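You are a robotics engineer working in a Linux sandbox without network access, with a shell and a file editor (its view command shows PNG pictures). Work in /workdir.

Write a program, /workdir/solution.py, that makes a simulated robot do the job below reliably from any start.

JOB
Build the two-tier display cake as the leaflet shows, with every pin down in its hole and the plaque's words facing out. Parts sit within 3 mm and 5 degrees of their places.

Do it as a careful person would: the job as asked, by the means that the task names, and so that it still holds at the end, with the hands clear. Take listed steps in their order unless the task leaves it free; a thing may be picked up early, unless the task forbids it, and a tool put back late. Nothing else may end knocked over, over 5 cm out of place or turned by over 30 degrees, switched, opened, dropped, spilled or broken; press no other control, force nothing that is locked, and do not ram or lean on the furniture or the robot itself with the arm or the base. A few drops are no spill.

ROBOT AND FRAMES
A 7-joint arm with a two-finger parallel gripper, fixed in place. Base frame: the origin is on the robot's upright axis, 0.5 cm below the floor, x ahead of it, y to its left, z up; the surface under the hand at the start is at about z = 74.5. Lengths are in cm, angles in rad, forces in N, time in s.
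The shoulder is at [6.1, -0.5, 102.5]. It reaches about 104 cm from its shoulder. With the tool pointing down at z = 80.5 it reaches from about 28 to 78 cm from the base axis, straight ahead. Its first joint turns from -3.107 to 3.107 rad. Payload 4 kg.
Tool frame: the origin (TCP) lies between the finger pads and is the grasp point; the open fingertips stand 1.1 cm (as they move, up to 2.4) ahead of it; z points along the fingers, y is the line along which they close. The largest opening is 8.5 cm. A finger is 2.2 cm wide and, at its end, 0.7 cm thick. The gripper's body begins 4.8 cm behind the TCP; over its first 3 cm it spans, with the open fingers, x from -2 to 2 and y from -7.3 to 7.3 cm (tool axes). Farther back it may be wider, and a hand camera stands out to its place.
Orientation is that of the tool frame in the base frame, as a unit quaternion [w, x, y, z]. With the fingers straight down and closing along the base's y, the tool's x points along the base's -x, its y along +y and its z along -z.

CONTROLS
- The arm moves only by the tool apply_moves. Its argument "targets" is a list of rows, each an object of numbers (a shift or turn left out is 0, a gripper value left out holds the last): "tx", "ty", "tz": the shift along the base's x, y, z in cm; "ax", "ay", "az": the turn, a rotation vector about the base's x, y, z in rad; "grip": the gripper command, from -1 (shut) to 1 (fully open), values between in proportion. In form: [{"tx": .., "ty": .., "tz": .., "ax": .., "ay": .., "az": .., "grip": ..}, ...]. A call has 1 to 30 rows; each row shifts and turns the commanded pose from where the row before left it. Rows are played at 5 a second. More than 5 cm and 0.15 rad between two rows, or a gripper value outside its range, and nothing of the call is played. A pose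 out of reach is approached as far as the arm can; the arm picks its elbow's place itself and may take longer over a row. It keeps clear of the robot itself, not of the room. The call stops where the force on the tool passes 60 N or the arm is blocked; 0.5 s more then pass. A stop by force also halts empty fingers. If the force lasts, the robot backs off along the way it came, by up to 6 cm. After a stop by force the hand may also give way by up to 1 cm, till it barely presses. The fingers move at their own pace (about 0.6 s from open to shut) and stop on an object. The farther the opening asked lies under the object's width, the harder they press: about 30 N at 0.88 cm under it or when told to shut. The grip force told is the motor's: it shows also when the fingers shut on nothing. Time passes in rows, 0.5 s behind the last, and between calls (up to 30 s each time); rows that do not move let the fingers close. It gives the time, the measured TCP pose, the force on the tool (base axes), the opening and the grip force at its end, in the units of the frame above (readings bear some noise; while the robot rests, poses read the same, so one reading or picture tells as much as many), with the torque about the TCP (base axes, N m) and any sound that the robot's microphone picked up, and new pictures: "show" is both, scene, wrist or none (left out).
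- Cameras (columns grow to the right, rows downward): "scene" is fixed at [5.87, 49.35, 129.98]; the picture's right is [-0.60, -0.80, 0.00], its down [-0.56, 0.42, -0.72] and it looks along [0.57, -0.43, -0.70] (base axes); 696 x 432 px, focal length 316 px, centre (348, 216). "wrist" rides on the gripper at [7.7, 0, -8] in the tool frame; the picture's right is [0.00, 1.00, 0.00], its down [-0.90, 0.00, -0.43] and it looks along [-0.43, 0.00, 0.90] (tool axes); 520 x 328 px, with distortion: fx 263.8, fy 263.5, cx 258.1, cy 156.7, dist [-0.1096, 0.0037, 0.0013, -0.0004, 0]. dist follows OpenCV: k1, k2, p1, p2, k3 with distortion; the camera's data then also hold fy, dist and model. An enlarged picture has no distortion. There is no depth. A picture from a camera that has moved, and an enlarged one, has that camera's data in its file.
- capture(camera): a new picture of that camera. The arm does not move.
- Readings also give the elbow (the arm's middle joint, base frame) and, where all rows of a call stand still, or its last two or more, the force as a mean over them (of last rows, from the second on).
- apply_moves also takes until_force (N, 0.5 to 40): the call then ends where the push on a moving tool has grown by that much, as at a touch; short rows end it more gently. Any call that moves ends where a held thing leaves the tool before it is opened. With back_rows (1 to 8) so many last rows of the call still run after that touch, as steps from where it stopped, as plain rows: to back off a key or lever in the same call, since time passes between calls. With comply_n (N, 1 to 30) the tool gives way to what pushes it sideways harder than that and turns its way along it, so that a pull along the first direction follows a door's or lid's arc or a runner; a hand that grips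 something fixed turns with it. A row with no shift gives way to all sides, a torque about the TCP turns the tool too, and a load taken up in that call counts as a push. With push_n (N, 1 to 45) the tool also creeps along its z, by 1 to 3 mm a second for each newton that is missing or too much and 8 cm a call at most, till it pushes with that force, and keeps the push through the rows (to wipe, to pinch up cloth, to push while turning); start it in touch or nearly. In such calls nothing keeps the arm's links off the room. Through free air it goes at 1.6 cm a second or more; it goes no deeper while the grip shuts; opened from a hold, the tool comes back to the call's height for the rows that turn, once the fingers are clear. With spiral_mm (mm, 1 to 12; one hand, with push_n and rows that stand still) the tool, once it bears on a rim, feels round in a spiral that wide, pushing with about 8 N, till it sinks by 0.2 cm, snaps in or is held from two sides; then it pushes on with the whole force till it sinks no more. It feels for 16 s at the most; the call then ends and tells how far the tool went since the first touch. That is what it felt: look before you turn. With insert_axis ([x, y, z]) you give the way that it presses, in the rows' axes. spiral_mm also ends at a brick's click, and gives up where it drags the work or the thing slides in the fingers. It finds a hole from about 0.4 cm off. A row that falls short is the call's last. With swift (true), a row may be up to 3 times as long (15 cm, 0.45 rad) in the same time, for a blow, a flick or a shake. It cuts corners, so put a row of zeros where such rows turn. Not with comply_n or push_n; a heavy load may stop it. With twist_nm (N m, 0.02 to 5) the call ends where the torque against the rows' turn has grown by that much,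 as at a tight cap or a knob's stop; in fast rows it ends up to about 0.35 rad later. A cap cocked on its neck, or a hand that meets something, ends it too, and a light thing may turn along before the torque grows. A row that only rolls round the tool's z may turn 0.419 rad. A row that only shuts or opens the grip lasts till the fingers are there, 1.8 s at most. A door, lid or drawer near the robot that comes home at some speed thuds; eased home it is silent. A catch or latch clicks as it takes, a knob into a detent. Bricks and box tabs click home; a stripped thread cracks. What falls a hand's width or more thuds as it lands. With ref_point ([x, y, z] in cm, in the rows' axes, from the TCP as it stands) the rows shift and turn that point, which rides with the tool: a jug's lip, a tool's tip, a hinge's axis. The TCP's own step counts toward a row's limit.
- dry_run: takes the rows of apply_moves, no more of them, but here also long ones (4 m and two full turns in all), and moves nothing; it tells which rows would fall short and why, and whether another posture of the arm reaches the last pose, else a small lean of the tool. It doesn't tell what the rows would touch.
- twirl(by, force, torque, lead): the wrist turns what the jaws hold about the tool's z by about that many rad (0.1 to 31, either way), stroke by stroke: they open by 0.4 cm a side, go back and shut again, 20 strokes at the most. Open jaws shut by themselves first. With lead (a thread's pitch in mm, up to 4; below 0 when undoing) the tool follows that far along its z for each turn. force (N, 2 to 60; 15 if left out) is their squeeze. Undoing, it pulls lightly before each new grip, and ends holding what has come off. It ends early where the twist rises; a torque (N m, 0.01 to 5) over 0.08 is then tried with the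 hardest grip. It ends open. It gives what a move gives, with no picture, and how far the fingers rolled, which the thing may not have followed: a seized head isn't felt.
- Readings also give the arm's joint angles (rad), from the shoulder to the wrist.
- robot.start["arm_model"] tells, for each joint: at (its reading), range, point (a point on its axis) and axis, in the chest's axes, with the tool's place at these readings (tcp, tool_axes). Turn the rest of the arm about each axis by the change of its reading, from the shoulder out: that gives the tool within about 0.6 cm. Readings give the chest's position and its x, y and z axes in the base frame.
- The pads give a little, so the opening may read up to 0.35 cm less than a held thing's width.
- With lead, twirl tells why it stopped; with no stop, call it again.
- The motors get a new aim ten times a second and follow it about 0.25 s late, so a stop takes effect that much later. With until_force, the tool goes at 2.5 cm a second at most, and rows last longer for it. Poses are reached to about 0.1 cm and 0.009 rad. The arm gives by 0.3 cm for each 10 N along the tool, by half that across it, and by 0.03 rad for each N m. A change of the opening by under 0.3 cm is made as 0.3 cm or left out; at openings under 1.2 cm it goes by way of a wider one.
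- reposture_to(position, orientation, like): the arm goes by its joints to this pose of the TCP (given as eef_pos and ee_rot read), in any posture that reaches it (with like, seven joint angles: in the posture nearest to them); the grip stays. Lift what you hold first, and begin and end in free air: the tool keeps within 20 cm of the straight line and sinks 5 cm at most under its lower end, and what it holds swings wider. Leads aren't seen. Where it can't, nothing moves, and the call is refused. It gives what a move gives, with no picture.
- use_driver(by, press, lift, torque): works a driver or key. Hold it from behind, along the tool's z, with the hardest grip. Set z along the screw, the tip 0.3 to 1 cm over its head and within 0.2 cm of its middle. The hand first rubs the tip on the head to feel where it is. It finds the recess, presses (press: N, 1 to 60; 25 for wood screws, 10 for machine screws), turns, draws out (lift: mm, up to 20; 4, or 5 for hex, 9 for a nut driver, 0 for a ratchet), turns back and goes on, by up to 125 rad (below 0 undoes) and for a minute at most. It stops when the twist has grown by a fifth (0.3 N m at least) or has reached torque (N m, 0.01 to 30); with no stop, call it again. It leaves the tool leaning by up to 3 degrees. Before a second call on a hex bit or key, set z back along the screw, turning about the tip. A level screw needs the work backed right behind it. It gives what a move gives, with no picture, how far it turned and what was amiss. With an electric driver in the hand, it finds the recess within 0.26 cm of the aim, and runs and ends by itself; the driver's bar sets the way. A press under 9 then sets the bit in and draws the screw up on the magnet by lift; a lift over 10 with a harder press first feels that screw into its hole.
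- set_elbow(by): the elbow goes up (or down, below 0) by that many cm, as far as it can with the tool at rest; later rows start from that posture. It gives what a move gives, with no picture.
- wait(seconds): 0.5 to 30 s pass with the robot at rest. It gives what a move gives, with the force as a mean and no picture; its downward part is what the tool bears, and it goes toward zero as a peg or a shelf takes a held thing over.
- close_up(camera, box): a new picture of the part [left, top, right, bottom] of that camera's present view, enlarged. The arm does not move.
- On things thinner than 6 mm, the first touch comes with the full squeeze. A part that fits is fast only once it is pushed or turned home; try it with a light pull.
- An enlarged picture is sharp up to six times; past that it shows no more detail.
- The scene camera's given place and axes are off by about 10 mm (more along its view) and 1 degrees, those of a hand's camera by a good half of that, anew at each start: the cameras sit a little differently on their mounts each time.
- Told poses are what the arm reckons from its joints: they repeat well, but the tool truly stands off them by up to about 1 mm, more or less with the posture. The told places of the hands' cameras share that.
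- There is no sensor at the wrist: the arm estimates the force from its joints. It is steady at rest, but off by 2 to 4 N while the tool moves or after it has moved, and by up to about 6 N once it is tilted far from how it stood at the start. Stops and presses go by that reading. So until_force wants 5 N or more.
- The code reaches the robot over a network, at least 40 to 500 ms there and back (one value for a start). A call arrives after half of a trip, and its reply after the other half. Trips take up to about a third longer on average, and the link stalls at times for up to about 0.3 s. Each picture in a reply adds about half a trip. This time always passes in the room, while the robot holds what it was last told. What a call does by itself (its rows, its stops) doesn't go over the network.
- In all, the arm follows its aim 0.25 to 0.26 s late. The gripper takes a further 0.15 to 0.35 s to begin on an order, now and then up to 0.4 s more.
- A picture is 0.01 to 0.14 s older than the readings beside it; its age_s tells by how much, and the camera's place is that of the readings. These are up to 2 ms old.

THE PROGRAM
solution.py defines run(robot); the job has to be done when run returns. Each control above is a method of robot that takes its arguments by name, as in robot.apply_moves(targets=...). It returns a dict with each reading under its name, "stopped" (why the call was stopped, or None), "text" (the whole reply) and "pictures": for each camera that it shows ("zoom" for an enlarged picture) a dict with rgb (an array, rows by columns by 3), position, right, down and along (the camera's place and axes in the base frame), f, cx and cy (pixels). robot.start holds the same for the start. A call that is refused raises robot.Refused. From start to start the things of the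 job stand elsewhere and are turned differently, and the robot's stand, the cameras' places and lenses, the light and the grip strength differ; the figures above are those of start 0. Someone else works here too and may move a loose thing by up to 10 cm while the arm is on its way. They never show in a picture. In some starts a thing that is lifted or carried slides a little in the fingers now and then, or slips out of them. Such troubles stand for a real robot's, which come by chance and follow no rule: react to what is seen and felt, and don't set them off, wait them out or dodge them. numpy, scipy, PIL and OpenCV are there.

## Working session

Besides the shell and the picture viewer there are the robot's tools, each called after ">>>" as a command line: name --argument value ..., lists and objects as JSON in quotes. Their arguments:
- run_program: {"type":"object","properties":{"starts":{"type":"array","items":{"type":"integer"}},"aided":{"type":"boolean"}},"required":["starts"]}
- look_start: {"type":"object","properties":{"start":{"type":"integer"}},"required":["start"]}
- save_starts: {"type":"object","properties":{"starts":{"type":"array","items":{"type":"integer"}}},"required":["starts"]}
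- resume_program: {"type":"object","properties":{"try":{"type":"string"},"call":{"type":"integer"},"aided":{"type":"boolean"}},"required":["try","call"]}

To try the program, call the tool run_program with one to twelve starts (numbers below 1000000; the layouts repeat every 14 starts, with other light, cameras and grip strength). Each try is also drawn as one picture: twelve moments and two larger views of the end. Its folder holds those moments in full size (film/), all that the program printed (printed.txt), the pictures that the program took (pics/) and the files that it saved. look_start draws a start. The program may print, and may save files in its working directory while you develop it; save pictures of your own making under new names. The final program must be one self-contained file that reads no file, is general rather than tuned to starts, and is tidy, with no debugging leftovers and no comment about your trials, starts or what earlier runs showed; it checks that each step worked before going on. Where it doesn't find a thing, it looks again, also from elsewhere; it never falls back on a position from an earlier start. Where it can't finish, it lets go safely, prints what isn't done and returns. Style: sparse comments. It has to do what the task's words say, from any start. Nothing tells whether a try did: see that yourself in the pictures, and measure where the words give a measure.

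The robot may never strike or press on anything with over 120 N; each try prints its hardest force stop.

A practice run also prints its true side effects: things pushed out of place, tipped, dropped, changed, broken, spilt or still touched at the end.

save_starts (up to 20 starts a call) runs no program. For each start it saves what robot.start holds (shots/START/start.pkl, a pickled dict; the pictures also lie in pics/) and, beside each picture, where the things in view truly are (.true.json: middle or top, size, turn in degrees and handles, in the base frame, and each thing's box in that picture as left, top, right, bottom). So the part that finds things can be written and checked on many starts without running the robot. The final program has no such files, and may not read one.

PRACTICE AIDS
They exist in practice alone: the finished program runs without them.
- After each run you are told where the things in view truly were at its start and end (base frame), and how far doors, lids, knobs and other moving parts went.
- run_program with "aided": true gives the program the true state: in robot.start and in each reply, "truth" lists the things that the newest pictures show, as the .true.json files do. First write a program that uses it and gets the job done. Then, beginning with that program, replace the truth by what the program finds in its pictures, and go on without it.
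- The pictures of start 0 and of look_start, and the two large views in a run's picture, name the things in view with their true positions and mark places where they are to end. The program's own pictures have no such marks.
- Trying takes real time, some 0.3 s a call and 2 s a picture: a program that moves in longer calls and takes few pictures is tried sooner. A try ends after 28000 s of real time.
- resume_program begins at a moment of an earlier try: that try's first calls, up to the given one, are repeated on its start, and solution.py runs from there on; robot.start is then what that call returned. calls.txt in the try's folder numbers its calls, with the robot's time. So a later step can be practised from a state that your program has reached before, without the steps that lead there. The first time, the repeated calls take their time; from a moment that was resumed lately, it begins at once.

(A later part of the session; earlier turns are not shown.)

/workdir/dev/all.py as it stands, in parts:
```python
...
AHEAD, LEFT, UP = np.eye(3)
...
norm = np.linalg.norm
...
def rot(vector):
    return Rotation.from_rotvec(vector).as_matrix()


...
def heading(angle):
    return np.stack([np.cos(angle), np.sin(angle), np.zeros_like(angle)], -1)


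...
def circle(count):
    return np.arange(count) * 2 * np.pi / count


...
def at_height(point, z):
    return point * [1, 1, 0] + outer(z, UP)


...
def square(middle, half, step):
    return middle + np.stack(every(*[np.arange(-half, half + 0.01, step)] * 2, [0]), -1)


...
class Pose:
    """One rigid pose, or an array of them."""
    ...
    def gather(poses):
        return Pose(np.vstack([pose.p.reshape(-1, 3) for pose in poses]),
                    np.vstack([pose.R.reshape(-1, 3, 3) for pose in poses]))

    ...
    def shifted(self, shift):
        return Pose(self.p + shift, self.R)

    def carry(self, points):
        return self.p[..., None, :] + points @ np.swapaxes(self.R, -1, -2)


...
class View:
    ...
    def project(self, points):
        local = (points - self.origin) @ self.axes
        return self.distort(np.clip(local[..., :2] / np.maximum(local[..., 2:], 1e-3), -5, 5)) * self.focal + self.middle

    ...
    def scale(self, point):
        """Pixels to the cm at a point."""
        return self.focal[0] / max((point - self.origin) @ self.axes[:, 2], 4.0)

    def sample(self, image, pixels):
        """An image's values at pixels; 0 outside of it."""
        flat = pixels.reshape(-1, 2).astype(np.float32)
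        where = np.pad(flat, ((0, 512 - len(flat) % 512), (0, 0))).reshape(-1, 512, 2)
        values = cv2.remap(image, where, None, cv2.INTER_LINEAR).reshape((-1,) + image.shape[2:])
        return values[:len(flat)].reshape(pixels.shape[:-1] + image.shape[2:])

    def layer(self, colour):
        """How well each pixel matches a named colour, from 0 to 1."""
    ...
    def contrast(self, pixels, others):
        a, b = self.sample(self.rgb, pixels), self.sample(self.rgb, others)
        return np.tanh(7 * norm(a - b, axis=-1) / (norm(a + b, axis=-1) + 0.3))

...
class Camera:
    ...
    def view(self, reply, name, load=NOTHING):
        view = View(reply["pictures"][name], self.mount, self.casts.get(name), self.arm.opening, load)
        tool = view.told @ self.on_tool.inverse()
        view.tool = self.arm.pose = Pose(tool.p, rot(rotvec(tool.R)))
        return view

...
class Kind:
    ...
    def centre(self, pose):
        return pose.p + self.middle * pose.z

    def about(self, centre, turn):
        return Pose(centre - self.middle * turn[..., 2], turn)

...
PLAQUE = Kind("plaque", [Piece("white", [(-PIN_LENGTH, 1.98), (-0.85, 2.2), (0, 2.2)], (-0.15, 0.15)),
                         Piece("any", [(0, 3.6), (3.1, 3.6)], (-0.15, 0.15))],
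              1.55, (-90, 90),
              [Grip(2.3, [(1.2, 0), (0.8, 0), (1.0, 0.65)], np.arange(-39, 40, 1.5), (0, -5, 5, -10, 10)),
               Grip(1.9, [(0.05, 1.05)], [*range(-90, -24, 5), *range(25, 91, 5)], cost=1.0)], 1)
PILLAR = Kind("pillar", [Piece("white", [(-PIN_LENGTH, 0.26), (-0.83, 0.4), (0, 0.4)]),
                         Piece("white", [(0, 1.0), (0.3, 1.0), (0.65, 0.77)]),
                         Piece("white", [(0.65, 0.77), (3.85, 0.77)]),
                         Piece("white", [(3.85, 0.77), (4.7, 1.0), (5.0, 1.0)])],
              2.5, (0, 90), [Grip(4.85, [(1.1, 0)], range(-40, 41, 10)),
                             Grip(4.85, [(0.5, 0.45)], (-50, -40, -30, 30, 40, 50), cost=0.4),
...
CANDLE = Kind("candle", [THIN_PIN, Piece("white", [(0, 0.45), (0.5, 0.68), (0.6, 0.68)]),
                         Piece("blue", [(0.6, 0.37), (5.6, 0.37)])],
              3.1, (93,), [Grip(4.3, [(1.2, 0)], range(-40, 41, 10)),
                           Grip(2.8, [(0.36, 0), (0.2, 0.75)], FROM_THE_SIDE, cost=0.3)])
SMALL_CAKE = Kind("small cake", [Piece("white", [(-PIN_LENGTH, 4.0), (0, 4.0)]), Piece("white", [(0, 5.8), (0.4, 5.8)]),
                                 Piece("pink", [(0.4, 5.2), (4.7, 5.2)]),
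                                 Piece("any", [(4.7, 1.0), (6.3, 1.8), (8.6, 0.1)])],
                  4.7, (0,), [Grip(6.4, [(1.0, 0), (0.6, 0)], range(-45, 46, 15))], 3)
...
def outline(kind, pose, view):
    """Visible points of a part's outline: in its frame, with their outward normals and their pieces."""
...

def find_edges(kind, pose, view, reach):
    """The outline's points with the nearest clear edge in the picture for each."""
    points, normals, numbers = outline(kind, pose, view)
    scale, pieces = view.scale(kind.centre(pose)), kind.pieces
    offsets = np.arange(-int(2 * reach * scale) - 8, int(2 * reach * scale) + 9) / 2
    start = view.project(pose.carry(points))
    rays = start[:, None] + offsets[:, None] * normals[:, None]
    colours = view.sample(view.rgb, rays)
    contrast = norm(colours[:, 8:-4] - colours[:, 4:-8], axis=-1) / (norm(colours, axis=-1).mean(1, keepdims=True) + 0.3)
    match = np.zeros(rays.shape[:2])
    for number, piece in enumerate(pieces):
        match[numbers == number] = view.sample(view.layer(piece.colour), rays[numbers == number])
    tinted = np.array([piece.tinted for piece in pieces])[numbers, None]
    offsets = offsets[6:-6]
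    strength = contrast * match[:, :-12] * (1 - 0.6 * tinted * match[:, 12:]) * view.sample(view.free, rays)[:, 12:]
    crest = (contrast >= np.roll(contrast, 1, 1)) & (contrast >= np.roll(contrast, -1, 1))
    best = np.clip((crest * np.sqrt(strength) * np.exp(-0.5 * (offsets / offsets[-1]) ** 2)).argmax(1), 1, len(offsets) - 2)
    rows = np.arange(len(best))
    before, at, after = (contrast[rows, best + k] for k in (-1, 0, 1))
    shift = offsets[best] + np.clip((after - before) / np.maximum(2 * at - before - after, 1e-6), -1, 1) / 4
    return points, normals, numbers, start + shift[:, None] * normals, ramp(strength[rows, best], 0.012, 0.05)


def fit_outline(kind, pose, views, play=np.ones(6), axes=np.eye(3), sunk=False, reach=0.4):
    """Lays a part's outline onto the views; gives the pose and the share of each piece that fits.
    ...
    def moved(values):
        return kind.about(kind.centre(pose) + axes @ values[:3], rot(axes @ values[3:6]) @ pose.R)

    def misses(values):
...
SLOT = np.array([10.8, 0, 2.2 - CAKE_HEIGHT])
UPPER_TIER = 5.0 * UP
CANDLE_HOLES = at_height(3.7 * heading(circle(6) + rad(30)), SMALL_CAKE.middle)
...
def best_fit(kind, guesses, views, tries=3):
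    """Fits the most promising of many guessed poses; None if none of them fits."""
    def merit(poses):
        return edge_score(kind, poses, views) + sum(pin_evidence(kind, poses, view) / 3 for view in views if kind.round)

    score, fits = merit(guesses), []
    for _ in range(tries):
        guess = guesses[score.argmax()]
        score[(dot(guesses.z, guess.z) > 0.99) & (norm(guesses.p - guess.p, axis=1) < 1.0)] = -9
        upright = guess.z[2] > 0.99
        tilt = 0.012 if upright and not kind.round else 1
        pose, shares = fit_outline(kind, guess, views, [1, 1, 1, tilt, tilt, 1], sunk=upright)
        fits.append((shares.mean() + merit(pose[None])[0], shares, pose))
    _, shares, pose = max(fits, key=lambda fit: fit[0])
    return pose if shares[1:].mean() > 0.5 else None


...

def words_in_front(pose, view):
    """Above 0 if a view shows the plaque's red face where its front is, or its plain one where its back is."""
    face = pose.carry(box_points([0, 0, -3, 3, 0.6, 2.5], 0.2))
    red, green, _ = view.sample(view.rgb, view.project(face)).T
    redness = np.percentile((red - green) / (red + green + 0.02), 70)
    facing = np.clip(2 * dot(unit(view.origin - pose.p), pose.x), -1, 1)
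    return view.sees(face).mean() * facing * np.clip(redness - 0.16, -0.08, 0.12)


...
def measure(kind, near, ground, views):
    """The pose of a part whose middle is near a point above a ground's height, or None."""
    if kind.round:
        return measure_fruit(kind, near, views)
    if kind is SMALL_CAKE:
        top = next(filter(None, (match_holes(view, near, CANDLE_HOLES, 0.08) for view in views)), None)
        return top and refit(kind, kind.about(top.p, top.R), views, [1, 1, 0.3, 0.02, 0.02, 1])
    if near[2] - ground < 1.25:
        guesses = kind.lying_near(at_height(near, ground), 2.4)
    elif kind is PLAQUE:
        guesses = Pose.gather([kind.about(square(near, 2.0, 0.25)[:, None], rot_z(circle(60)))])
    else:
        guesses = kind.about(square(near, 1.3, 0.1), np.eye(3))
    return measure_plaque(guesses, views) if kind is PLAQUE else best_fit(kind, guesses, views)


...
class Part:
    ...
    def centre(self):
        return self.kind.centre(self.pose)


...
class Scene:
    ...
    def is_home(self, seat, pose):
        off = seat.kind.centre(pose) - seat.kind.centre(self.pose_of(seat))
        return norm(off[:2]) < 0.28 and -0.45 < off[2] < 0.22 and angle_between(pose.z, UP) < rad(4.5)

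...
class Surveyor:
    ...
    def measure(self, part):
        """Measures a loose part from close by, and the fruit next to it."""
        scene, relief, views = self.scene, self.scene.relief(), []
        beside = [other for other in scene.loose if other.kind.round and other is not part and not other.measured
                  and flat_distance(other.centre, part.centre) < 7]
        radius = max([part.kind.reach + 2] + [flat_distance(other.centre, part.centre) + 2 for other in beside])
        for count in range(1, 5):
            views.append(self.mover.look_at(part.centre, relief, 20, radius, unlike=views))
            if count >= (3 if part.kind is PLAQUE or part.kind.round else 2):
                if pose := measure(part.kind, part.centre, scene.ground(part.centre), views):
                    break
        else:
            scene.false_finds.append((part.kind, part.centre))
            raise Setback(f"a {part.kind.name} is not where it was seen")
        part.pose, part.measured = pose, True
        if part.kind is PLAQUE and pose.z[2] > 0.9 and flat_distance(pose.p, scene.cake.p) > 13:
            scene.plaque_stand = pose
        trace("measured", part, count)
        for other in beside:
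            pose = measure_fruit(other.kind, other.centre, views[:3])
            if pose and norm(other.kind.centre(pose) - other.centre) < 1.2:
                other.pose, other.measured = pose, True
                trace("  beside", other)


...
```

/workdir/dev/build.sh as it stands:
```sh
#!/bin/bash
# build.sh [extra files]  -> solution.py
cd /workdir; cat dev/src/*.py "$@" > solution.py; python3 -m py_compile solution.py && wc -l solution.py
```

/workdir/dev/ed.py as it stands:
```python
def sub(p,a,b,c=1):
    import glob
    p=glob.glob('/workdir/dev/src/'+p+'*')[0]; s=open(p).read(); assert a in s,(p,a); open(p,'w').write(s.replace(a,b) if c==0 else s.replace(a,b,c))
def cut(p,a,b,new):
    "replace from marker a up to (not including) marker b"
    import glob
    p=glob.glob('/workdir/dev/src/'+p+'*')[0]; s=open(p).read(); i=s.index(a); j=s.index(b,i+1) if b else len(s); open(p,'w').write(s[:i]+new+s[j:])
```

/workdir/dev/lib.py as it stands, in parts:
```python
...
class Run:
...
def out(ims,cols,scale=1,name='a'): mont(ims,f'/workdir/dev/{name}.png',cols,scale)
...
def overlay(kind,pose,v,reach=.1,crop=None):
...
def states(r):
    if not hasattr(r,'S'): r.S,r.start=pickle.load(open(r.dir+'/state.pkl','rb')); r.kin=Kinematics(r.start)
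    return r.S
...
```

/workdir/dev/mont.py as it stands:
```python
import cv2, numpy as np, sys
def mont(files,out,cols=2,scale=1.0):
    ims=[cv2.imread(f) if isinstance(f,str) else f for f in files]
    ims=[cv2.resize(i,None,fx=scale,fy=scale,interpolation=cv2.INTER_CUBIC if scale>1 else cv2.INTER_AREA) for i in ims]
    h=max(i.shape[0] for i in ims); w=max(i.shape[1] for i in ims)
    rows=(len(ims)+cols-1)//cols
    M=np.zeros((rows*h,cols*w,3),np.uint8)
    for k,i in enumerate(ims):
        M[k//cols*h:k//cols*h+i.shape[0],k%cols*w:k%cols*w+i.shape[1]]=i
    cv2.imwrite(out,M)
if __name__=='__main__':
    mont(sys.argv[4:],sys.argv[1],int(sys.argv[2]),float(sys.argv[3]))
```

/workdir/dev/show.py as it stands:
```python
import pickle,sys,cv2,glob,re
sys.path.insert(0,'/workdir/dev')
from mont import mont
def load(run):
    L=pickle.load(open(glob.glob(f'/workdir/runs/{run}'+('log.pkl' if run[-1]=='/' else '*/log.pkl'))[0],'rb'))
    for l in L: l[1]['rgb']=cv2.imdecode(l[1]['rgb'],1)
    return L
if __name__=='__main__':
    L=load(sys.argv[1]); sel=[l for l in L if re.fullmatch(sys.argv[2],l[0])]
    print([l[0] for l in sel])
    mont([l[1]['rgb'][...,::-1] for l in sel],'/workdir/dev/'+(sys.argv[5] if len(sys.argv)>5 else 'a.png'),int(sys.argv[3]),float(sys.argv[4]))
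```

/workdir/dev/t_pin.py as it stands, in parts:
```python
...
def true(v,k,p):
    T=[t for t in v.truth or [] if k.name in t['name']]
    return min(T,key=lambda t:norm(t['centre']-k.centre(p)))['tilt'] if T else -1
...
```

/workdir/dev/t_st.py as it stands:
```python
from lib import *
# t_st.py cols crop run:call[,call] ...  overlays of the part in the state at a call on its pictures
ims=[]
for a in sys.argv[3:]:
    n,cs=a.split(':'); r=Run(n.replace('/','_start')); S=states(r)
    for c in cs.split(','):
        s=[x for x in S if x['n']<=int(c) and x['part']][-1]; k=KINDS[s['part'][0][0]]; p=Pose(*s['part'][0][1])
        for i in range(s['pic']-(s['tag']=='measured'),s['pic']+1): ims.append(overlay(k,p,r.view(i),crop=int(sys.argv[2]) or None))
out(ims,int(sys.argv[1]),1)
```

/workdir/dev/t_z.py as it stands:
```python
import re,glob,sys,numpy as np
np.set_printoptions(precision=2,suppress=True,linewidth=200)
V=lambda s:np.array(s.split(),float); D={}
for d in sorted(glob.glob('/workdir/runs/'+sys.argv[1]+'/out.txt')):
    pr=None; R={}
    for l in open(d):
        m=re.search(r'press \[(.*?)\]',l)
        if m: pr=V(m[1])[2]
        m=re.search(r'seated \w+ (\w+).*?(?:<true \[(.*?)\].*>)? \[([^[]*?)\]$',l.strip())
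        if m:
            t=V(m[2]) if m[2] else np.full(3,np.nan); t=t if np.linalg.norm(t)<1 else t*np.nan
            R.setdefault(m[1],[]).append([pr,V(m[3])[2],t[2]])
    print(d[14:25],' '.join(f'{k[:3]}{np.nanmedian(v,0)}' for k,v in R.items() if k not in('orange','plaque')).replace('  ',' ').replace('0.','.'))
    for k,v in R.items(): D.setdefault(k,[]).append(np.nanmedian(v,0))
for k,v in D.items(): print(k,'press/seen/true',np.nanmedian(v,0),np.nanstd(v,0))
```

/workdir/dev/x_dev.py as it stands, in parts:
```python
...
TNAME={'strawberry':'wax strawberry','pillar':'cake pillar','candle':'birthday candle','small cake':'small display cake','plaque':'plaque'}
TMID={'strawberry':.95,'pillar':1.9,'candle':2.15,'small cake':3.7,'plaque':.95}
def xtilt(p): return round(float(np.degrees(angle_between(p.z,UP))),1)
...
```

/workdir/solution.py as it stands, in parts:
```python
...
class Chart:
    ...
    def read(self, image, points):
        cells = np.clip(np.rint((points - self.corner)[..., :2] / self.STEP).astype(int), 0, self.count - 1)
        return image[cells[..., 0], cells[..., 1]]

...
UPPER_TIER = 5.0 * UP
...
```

```bash
cd /workdir; python3 dev/t_z.py '0[12][178]_start[234]*' 2>&1 | grep -v -i "warn\|return" | tail -30; python3 - <<'EOF'
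import json
d=json.load(open('/workdir/shots/28/pics/000_scene.true.json')); print(d.keys())
for t in d.get('things',[]): 
    if any(k in t['name'] for k in('cake','candle')): print({k:v for k,v in t.items() if k not in('box',)})
EOF
```

```text
Traceback (most recent call last):
  File "/workdir/dev/t_z.py", line 13, in <module>
    print(d[14:25],' '.join(f'{k[:3]}{np.nanmedian(v,0)}' for k,v in R.items() if k not in('orange','plaque')).replace('  ',' ').replace('0.','.'))
                   ~~~~~~~~^^^^^^^^^^^^^^^^^^^^^^^^^^^^^^^^^^^^^^^^^^^^^^^^^^^^^^^^^^^^^^^^^^^^^^^^^^^^^^^^^^^
  File "/workdir/dev/t_z.py", line 13, in <genexpr>
    print(d[14:25],' '.join(f'{k[:3]}{np.nanmedian(v,0)}' for k,v in R.items() if k not in('orange','plaque')).replace('  ',' ').replace('0.','.'))
                                      ~~~~~~~~~~~~^^^^^
TypeError: ufunc 'isnan' not supported for the input types, and the inputs could not be safely coerced to any supported types according to the casting rule ''safe''
dict_keys(['time_s', 'things'])
{'name': 'large display cake', 'centre': [52.3, 22.5, 77.6], 'size': [24.0, 24.0, 7.8], 'yaw': -81.0, 'tilt': 0, 'foot_top_z': [73.7, 81.5]}
{'name': 'cake pillar', 'centre': [54.4, -26.7, 76.8], 'size': [2.0, 2.0, 6.2], 'yaw': -32.0, 'tilt': 0, 'foot_top_z': [73.7, 79.9]}
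{'name': 'cake pillar', 'centre': [55.3, -7.2, 76.8], 'size': [2.0, 2.0, 6.2], 'yaw': -52.0, 'tilt': 0, 'foot_top_z': [73.7, 79.9]}
{'name': 'cake pillar', 'centre': [37.6, 16.7, 76.8], 'size': [2.0, 2.0, 6.2], 'yaw': -59.0, 'tilt': 0, 'foot_top_z': [73.7, 79.9]}
{'name': 'small display cake', 'centre': [66.4, 1.1, 78.6], 'size': [11.6, 11.6, 9.8], 'yaw': -143.0, 'tilt': 0, 'foot_top_z': [73.7, 83.5]}
{'name': 'birthday candle', 'centre': [41.1, -17.7, 78.2], 'size': [1.4, 1.4, 7.4], 'yaw': 98.0, 'tilt': 0, 'foot_top_z': [74.5, 81.9]}
{'name': 'birthday candle', 'centre': [43.2, 1.2, 78.2], 'size': [1.4, 1.4, 7.4], 'yaw': 98.0, 'tilt': 0, 'foot_top_z': [74.5, 81.9]}
```

```bash
cd /workdir; sed -i 's/pr=None/pr=np.nan/' dev/t_z.py; python3 dev/t_z.py '0[12][178]_start[234]*' 2>/dev/null | grep -E "sma|press/"; grep -h -B1 -A3 "felt \[.* 1\.[0-9]*\]\|felt \[.* 0\.9[0-9]*\]" runs/0[12][178]_start[234]*/out.txt | grep -A4 felt | grep -E "felt|in hand" | sed -E 's/.*felt \[.* ([-0-9.]+) *\].*/\1/; s/.*in hand (\w+).*/\1/' | tr '\n' ' '; python3 dev/t_st.py 4 300 021/34:762,741
```

```text
017_start28 str[ nan -.15 -.12] gre[ nan -.06 -.16] pil[ nan -.2 -.16] sma[ nan .11 .13] can[ nan .18 -.15]
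017_start30 str[ nan -.08 -.14] gre[ nan -.08 -.07] pil[ nan -.07 -.16] sma[ nan .01 .06]
017_start33 str[ nan -.07 -.16] gre[ nan -.06 -.08] pil[ nan -.15 -.11] sma[ nan .05 .12] can[ nan .12 -.1 ]
018_start30 str[ nan -.1 -.11] gre[ nan -.07 -.1 ] pil[ nan -.15 -.19] sma[ nan .17 .11] can[ nan .13 .2 ]
018_start35 str[ nan -.08 -.08] gre[ nan -.06 -.09] pil[ nan -.05 -.13] sma[ nan .09 .08] can[ nan .35 .41]
021_start29 str[ .17 -.1 -.08] gre[ .06 -.11 -.1 ] pil[-.18 -.15 -.08] sma[.09 .1 .18] can[.13 .08 .22]
021_start31 str[ .14 -.09 -.12] gre[ .18 -.09 -.12] pil[-.09 -.21 -.13] sma[.19 .16 .12] can[.15 .08 .16]
021_start34 str[ .07 .01 -.15] gre[ .16 -.01 -.12] pil[-.05 -.19 -.05] sma[.22 .18 .21] can[.3 .27 .29]
021_start36 str[ .18 -.09 -.14] gre[-.04 -.11 -.17] pil[-.16 -.14 -.12] sma[.1 .11 .1 ] can[.21 .18 .17]
021_start38 str[ .22 .  -.18] gre[-.02 -.07 -.26] pil[-.12 -.15 -.16] sma[ .11 .06 -.02] can[.21 .14 .13]
plaque press/seen/true [0.18 0.06  nan] [0.34 0.13  nan]
strawberry press/seen/true [ 0.18 -0.1  -0.11] [0.1  0.04 0.07]
green press/seen/true [ 0.13 -0.08 -0.1 ] [0.12 0.02 0.08]
orange press/seen/true [ 0.04 -0.07 -0.09] [0.07 0.02 0.07]
pillar press/seen/true [-0.14 -0.15 -0.13] [0.07 0.05 0.04]
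small press/seen/true [0.11 0.11 0.11] [0.05 0.05 0.06]
candle press/seen/true [0.21 0.14 0.17] [0.06 0.08 0.16]
1.7 1.3 1.7 0.9 strawberry 1.8 strawberry 1.7 strawberry 3.9 2.9 green 3. green 2.6 green -0.1 green 2.3 green 1.2 2.2 1.8 1.6 0.7 1.1 1.2 1.9 1.4 1.4 pillar 9.4 1.5 pillar 2.7 strawberry 1.7 0.9 1.6 strawberry 1.3 strawberry 3.6 -1.5 green -0.7 -0.9 green -1.5 green 0. green -1.1 1.6 0.9 1.2 -1.1 -2.4 1.7 1.7 1.9 1.1 0.9 1.6 1.4 1.1 candle 1.8 1.3 1.5 1.5 1.3 1.5 0.9 1.5 1.9 1.8 1.6 1.5 1.7 1.4 1.3 1.3 1.2 -1.5 -0.1 1.1 0.9 0.9 1.7 0.3 candle 1.2 1.1 1.3 1.6 1.1 0.9 1.2 1.3 1.8 1.4 1.4 1.4 0.9 -1.6 strawberry -2.8 strawberry -3.4 strawberry -3.4 strawberry -2.2 strawberry -3. 1.2 -2.9 strawberry -1.8 strawberry -2. -2.9 strawberry -1.3 strawberry -2.5 -0.6 green -0.9 -3. -2. 1.4 plaque 1.7 plaque 0.7 plaque 3.2 plaque 0.7 1.2 1.9 3.8 green 2.8 green 5.2 1.6 small 3.9 2.4 1.6 1.9 0.9 -1.2 strawberry -0.2 green 0.9 0.9 -0.9 strawberry -0.7 strawberry 2.1 strawberry 1.1 -0.5 strawberry -2. strawberry 0.2 1.2 1.9 1.3 1.2 small -0.7 -0.5 -0.1 1.2 1.6 1.1 1.9 1.2 1.5 1.1 1.5 0.6 green -0.2 green 1.4 green -0.8 orange 1.1 0.4 orange 0.7 orange 0.4 orange 1.9 
```

View /workdir/dev/a.png

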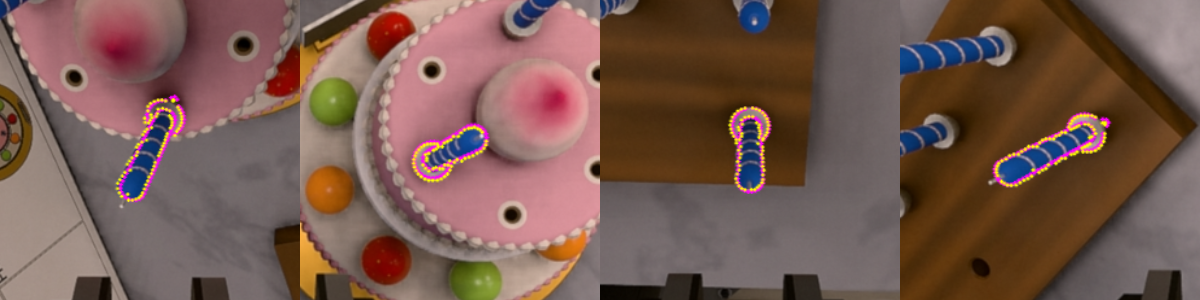

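```bash
cd /workdir/dev && python3 - <<'EOF'
from ed import *
sub('70_','UPPER_TIER = 5.0 * UP','UPPER_TIER = 5.13 * UP')
sub('76_','-0.45 < off[2] < 0.22','-0.45 < off[2] < 0.24')
sub('74_','''        upright = guess.z[2] > 0.99
        tilt = 0.012 if upright and not kind.round else 1
        pose, shares = fit_outline(kind, guess, views, [1, 1, 1, tilt, tilt, 1], sunk=upright)
''','''        if guess.z[2] > 0.99 and not kind.round:
            pose, shares = fit_outline(kind, guess, views, [1, 1, 0.1, 0.012, 0.012, 1], sunk=True, reach=0.22)
        else:
            pose, shares = fit_outline(kind, guess, views, sunk=guess.z[2] > 0.99)
''')
sub('74_','''        guesses = kind.about(square(near, 1.3, 0.1), np.eye(3))''','''        guesses = Pose.gather([kind.about(square(near + rise * UP, 1.3, 0.1), np.eye(3)) for rise in (-0.25, 0, 0.25)])''')
sub('85_','(3 if part.kind is PLAQUE or part.kind.round else 2)','(2 if part.kind in (CANDLE, SMALL_CAKE) else 3)')
EOF
cd ..; python3 dev/t_pil.py '0[12][1789]_*' pillar; python3 dev/t_pil.py '0[12][1789]_*' candle | grep -v " 17\.[0-9]* new"
```

```text
017_start35 55 [26, 25, 24, 23] old [-0.    0.04] 1.239557081694528 new [9 9] None near [-0.03 -0.01]
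018_start30 460 [153, 152] old [-0.07  0.04] 1.270992909898041 new [0.01 0.14] 0.9850504484536202 near [0.1  0.16]
018_start32 606 [192, 191] old [0.03 0.11] 1.2422660419342435 new [9 9] None near [-0.12 -0.04]
021_start29 388 [131, 130] old [-0.07  0.09] 1.1814913842951142 new [-0.15 -0.04] 1.471569565541202 near [-0.12  0.12]
021_start29 409 [138, 137] old [-0.17  0.11] 1.17003309647383 new [9 9] None near [-0.17  0.02]
021_start29 487 [160, 159] old [-0.2  -0.02] 7.576630009007374 new [-0.3  -0.18] 7.292501918923122 near [-0.2  -0.02]
021_start31 443 [145, 144] old [-0.01 -0.01] 1.21551178652129 new [-0.07 -0.16] 0.9417525966374143 near [-0.14 -0.05]
021_start31 464 [152, 151] old [-0.07  0.02] 1.1938940220403254 new [9 9] None near [0.16 0.15]
021_start40 541 [173, 172] old [0.07 0.33] 0.7073290170863942 new [0.06 0.33] 0.7237715880457642 near [-0.08 -0.21]
021_start40 612 [202, 201] old [ 0.02 -0.  ] 1.2312565893514744 new [0.12 0.03] 1.0352621212252018 near [-0.13  0.04]
43 [0.04 0.03 0.05 0.04 0.05 0.12]
017_start28 613 [197, 196] old [-0.02  0.04] 2.3519787573095385 new [-0.02  0.06] 2.231493228240609 near [0.19 0.18]
017_start28 675 [218, 217] old [nan nan] 2.3426646780316247 new [9 9] None near [nan nan]
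017_start33 575 [191, 190] old [ 0.05 -0.02] 2.4312836142713223 new [ 0.07 -0.02] 2.26891243961704 near [0.15 0.13]
017_start33 615 [205, 204] old [ 0.06 -0.03] 2.3451628149694983 new [0.07 0.01] 2.202167424364731 near [-0.05  0.18]
017_start33 655 [219, 218] old [nan nan] 2.422089661995159 new [nan nan] 2.2367954889147796 near [nan nan]
018_start30 653 [223, 222] old [nan nan] 2.3389466592188057 new [9 9] None near [nan nan]
018_start35 591 [189, 188] old [-0.01 -0.01] 2.4008741459579426 new [-0.01  0.02] 2.2266789793338972 near [-0.06  0.08]
021_start29 538 [176, 175] old [-0.12  0.03] 2.3544089294742605 new [-0.37  0.18] 2.7518639397651157 near [-0.27 -0.13]
021_start31 633 [206, 205, 204] old [nan nan] 2.296746496037528 new [9 9] None near [nan nan]
021_start34 714 [230, 229] old [-0.  -0.2] 2.4884863353905615 new [ 0.05 -0.12] 2.3617043581678416 near [ 0.17 -0.04]
021_start34 741 [240, 239, 238, 237] old [0.03 0.04] 2.5778654159164773 new [0.07 0.01] 2.463432023369606 near [ 0.02 -0.09]
021_start34 790 [255, 254] old [nan nan] 2.4857618020713232 new [nan nan] 2.3556967696011526 near [nan nan]
021_start36 631 [210, 209] old [-0.01  0.03] 2.2927677357419896 new [-0.06  0.08] 2.4279264503036586 near [ 0.13 -0.07]
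021_start36 694 [231, 230, 229, 228] old [nan nan] 2.3018492171728155 new [9 9] None near [nan nan]
021_start38 793 [267, 266] old [nan nan] 2.3295156901990026 new [nan nan] 2.1891162547539977 near [nan nan]
021_start38 858 [288, 287] old [nan nan] 2.2913863996641908 new [nan nan] 2.1472174885820294 near [nan nan]
73 [0.05 0.03 9.   9.   0.37 0.24]
```

```bash
cd /workdir/dev && python3 - <<'EOF'
from ed import *
sub('74_','''        if guess.z[2] > 0.99 and not kind.round:
            pose, shares = fit_outline(kind, guess, views, [1, 1, 0.1, 0.012, 0.012, 1], sunk=True, reach=0.22)
        else:
            pose, shares = fit_outline(kind, guess, views, sunk=guess.z[2] > 0.99)
''','''        pose, shares = fit_outline(kind, guess, views, sunk=guess.z[2] > 0.99)
''')
sub('74_','''    else:
        guesses = Pose.gather([kind.about(square(near + rise * UP, 1.3, 0.1), np.eye(3)) for rise in (-0.25, 0, 0.25)])''','''    else:
        return measure_upright(kind, near, views)''')
sub('74_','''def words_in_front(''','''def measure_upright(kind, near, views):
    pose = kind.about(near, np.eye(3))
    for half, step, rises in ((1.4, 0.2, np.arange(-2, 6)), (0.28, 0.07, np.arange(-4, 5))):
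        shifts = np.vstack([square(rise * step * UP, half, step) for rise in rises])
        score = sum(outline_score(kind, pose, shifts, view, 0.8 * step) for view in views) / len(views)
        pose = pose.shifted(shifts[np.argmax(score - 0.1 * abs(kind.centre(pose)[2] + shifts[:, 2] - near[2]))])
    pose, shares = fit_outline(kind, pose, views, [0.2, 0.2, 0.2, 0.012, 0.012, 1], sunk=True, reach=0.18)
    return pose if shares[1:].mean() > 0.45 else None


def words_in_front(''')
sub('40_','''def find_edges(''','''def outline_score(kind, pose, shifts, view, margin):
    """For many shifts of a part: how clearly a view shows its outline, all but the pin."""
    points, normals, numbers = outline(kind, pose, view)
    total = 0
    for number, piece in enumerate(kind.pieces[1:], 1):
        pixels = view.project(pose.carry(points[numbers == number]) + shifts[:, None])
        inside, outside = (pixels + side * margin * view.scale(pose.p) * normals[numbers == number] for side in (-1, 1))
        score = view.sample(view.layer(piece.colour), inside) * view.contrast(inside, outside)
        total = total + (score * (1 - 0.6 * piece.tinted * view.sample(view.layer(piece.colour), outside))).sum(1)
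    return total / ((numbers > 0).sum() + 10)


def find_edges(''')
EOF
cd ..; time python3 dev/t_pil.py '0[12][1789]_*' pillar; python3 dev/t_pil.py '0[12][1789]_*' candle | grep -v " 17\.[0-9]* new"
```

```text
017_start30 449 [153, 152] old [-0.14 -0.  ] 1.2287118842196065 new [-0.29 -0.03] 0.945620191910777 near [-0.17  0.14]
021_start29 487 [160, 159] old [-0.2  -0.02] 7.576630009007374 new [-0.12 -0.02] 7.561959009927676 near [-0.2  -0.02]
021_start40 541 [173, 172] old [0.07 0.33] 0.7073290170863942 new [ 0.   -0.02] 1.2481939997619804 near [-0.08 -0.21]
43 [0.04 0.03 0.04 0.02 0.05 0.12]
017_start28 696 [225, 224] old [nan nan] 2.3458460018196803 new [9 9] None near [nan nan]
018_start30 504 [167, 166] old [nan nan] 2.346535635366564 new [9 9] None near [nan nan]
018_start30 547 [182, 181, 180] old [nan nan] 2.3183524369085546 new [9 9] None near [nan nan]
018_start30 653 [223, 222] old [nan nan] 2.3389466592188057 new [nan nan] 2.443458064902984 near [nan nan]
021_start29 538 [176, 175] old [-0.12  0.03] 2.3544089294742605 new [9 9] None near [-0.27 -0.13]
021_start34 714 [230, 229] old [-0.  -0.2] 2.4884863353905615 new [ 0.03 -0.11] 2.3798503034278866 near [ 0.17 -0.04]
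021_start38 793 [267, 266] old [nan nan] 2.3295156901990026 new [9 9] None near [nan nan]
021_start38 814 [274, 273] old [-0.06  0.13] 2.2451408840430815 new [9 9] None near [-0.01 -0.11]
73 [0.05 0.03 9.   9.   0.37 0.24]
real	0m21.631s
user	0m18.391s
sys	0m0.449s
```

```bash
cd /workdir; cat > dev/t2.py <<'EOF'
from lib import *
import lib
ims=[]; F=lib.fit_outline; last=[]
def f(*a,**k): r=F(*a,**k); last[:]=r; return r
lib.fit_outline=f
for n,c,idx,k in (('017_start30',449,[153,152],PILLAR),('018_start30',504,[167,166],CANDLE),('021_start29',538,[176,175],CANDLE),('021_start38',793,[267,266],CANDLE),('021_start38',814,[274,273],CANDLE),('017_start28',696,[225,224],CANDLE)):
    r=Run(n); S=states(r); j=[j for j,s in enumerate(S) if s['n']==c and s['tag']=='measured'][0]; p=Pose(*S[j]['part'][0][1]); V=[r.view(i) for i in idx]
    near=k.centre(min([Pose(*q) for n,q,m in S[j-1]['loose'] if n==k.name],key=lambda q:norm(q.p-p.p)))
    measure(k,near,r.table,V); print(last[0].p-p.p,last[1],near-k.centre(p)); ims+=[overlay(k,last[0],v,crop=220) for v in V]
out(ims,6)
EOF
python3 dev/t2.py
```

```text
[ 0.13  0.02 -0.28] [0.33 0.55 0.55 0.67] [ 0.04 -0.14 -0.09]
[ 0.  0. -0.] [0.17 0.19 0.68] [-1.74  0.17 -0.35]
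[ 0.   -0.02  0.03] [0.12 0.02 0.12] [ 0.15  0.16 -0.05]
[0.   0.01 0.01] [0.25 0.02 0.36] [-0.06  0.09 -0.24]
[ 0.03 -0.01  0.01] [0.17 0.02 0.33] [-0.05  0.24 -0.16]
[0.01 0.01 0.03] [0.17 0.02 0.12] [-0.31  0.02 -0.38]
```

View /workdir/dev/a.png

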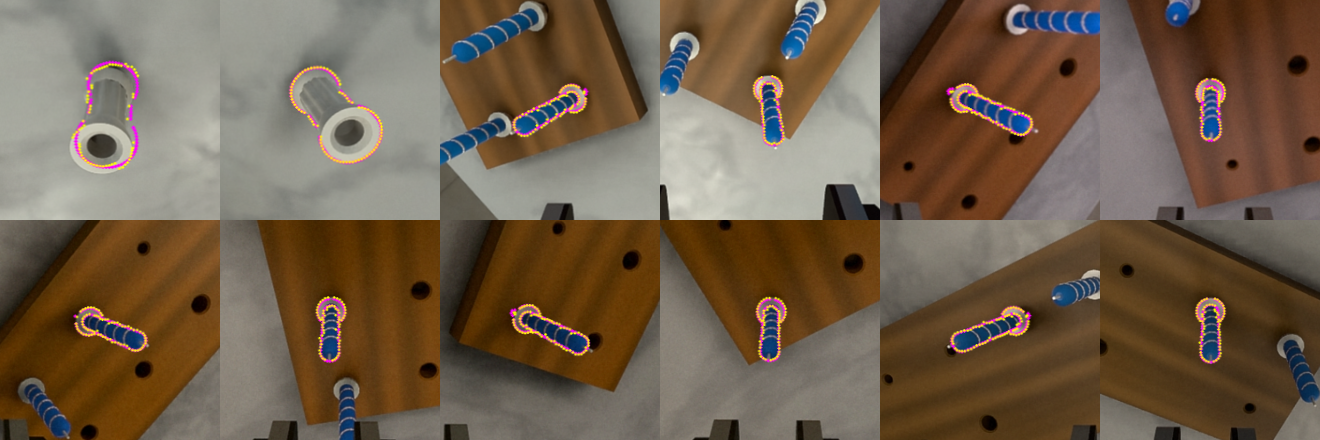

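```bash
cd /workdir/dev && python3 - <<'EOF'
from ed import *
sub('40_','''        return kind.about(kind.centre(pose) + axes @ values[:3], rot(axes @ values[3:6]) @ pose.R)
''','''        turn = axes @ values[3:6]
        idle = (kind.symmetry == 24) * (turn @ pose.z) * pose.z
        return kind.about(kind.centre(pose) + axes @ values[:3], rot(turn - idle) @ pose.R)
''')
sub('74_','''def measure_upright(kind, near, views):''','''def socket_score(pose, shifts, view, margin):
    """For many shifts of a pillar: how clearly a view shows the dark hole in its top."""
    rings = (pose.carry(at_height((0.47 + side * margin) * heading(circle(12)), 4.85)) for side in (-1, 1))
    hole, rim = (view.sample(view.layer("light"), view.project(ring + shifts[:, None])) for ring in rings)
    return np.tanh(5 * (rim - hole) / (rim + hole + 0.1)).mean(1)


def measure_upright(kind, near, views):''')
sub('74_','''        score = sum(outline_score(kind, pose, shifts, view, 0.8 * step) for view in views) / len(views)
''','''        score = np.mean([outline_score(kind, pose, shifts, view, 0.8 * step)
                         + (kind is PILLAR) * socket_score(pose, shifts, view, 0.8 * step) / 2 for view in views], 0)
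''')
EOF
cd ..; python3 dev/t_pil.py '0[12][1789]_*' pillar; python3 dev/t_pil.py '0[12][1789]_*' candle | grep -v " 17\.[0-9]* new"; python3 dev/t2.py; dev/build.sh dev/x_dev.py
```

```text
021_start29 487 [160, 159] old [-0.2  -0.02] 7.576630009007374 new [-0.12 -0.02] 7.561351974540202 near [-0.2  -0.02]
021_start40 541 [173, 172] old [0.07 0.33] 0.7073290170863942 new [ 0.   -0.02] 1.2477544409255472 near [-0.08 -0.21]
43 [0.04 0.03 0.04 0.02 0.05 0.12]
018_start30 653 [223, 222] old [nan nan] 2.3389466592188057 new [nan nan] 2.452142620890129 near [nan nan]
021_start34 714 [230, 229] old [-0.  -0.2] 2.4884863353905615 new [ 0.03 -0.11] 2.372322712489165 near [ 0.17 -0.04]
73 [0.05 0.03 9.   9.   0.37 0.24]
[-0.01 -0.    0.  ] [0.33 0.74 0.69 0.83] [ 0.04 -0.14 -0.09]
[-0.01 -0.   -0.01] [0.2  0.95 0.87] [-1.74  0.17 -0.35]
[-0. -0. -0.] [0.14 0.96 0.75] [ 0.15  0.16 -0.05]
[ 0.   -0.01  0.  ] [0.25 0.84 0.86] [-0.06  0.09 -0.24]
[-0.   -0.01 -0.  ] [0.14 0.91 0.81] [-0.05  0.24 -0.16]
[-0.   -0.    0.01] [0.17 0.96 0.81] [-0.31  0.02 -0.38]
2180 solution.py
```

```bash
cd /workdir
sed -i "s/'candle':2.15/'candle':2.5/" dev/x_dev.py; dev/build.sh dev/x_dev.py; python3 -c "
import ast;ast.parse(open('solution.py').read())"; grep -n "press_home\|\.lands(" dev/src/*.py; df -h /workdir | tail -1; du -sh runs
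```

```text
2180 solution.py
/dev/vda        252G  4.4G   77G   6% /
2.9G	runs
```

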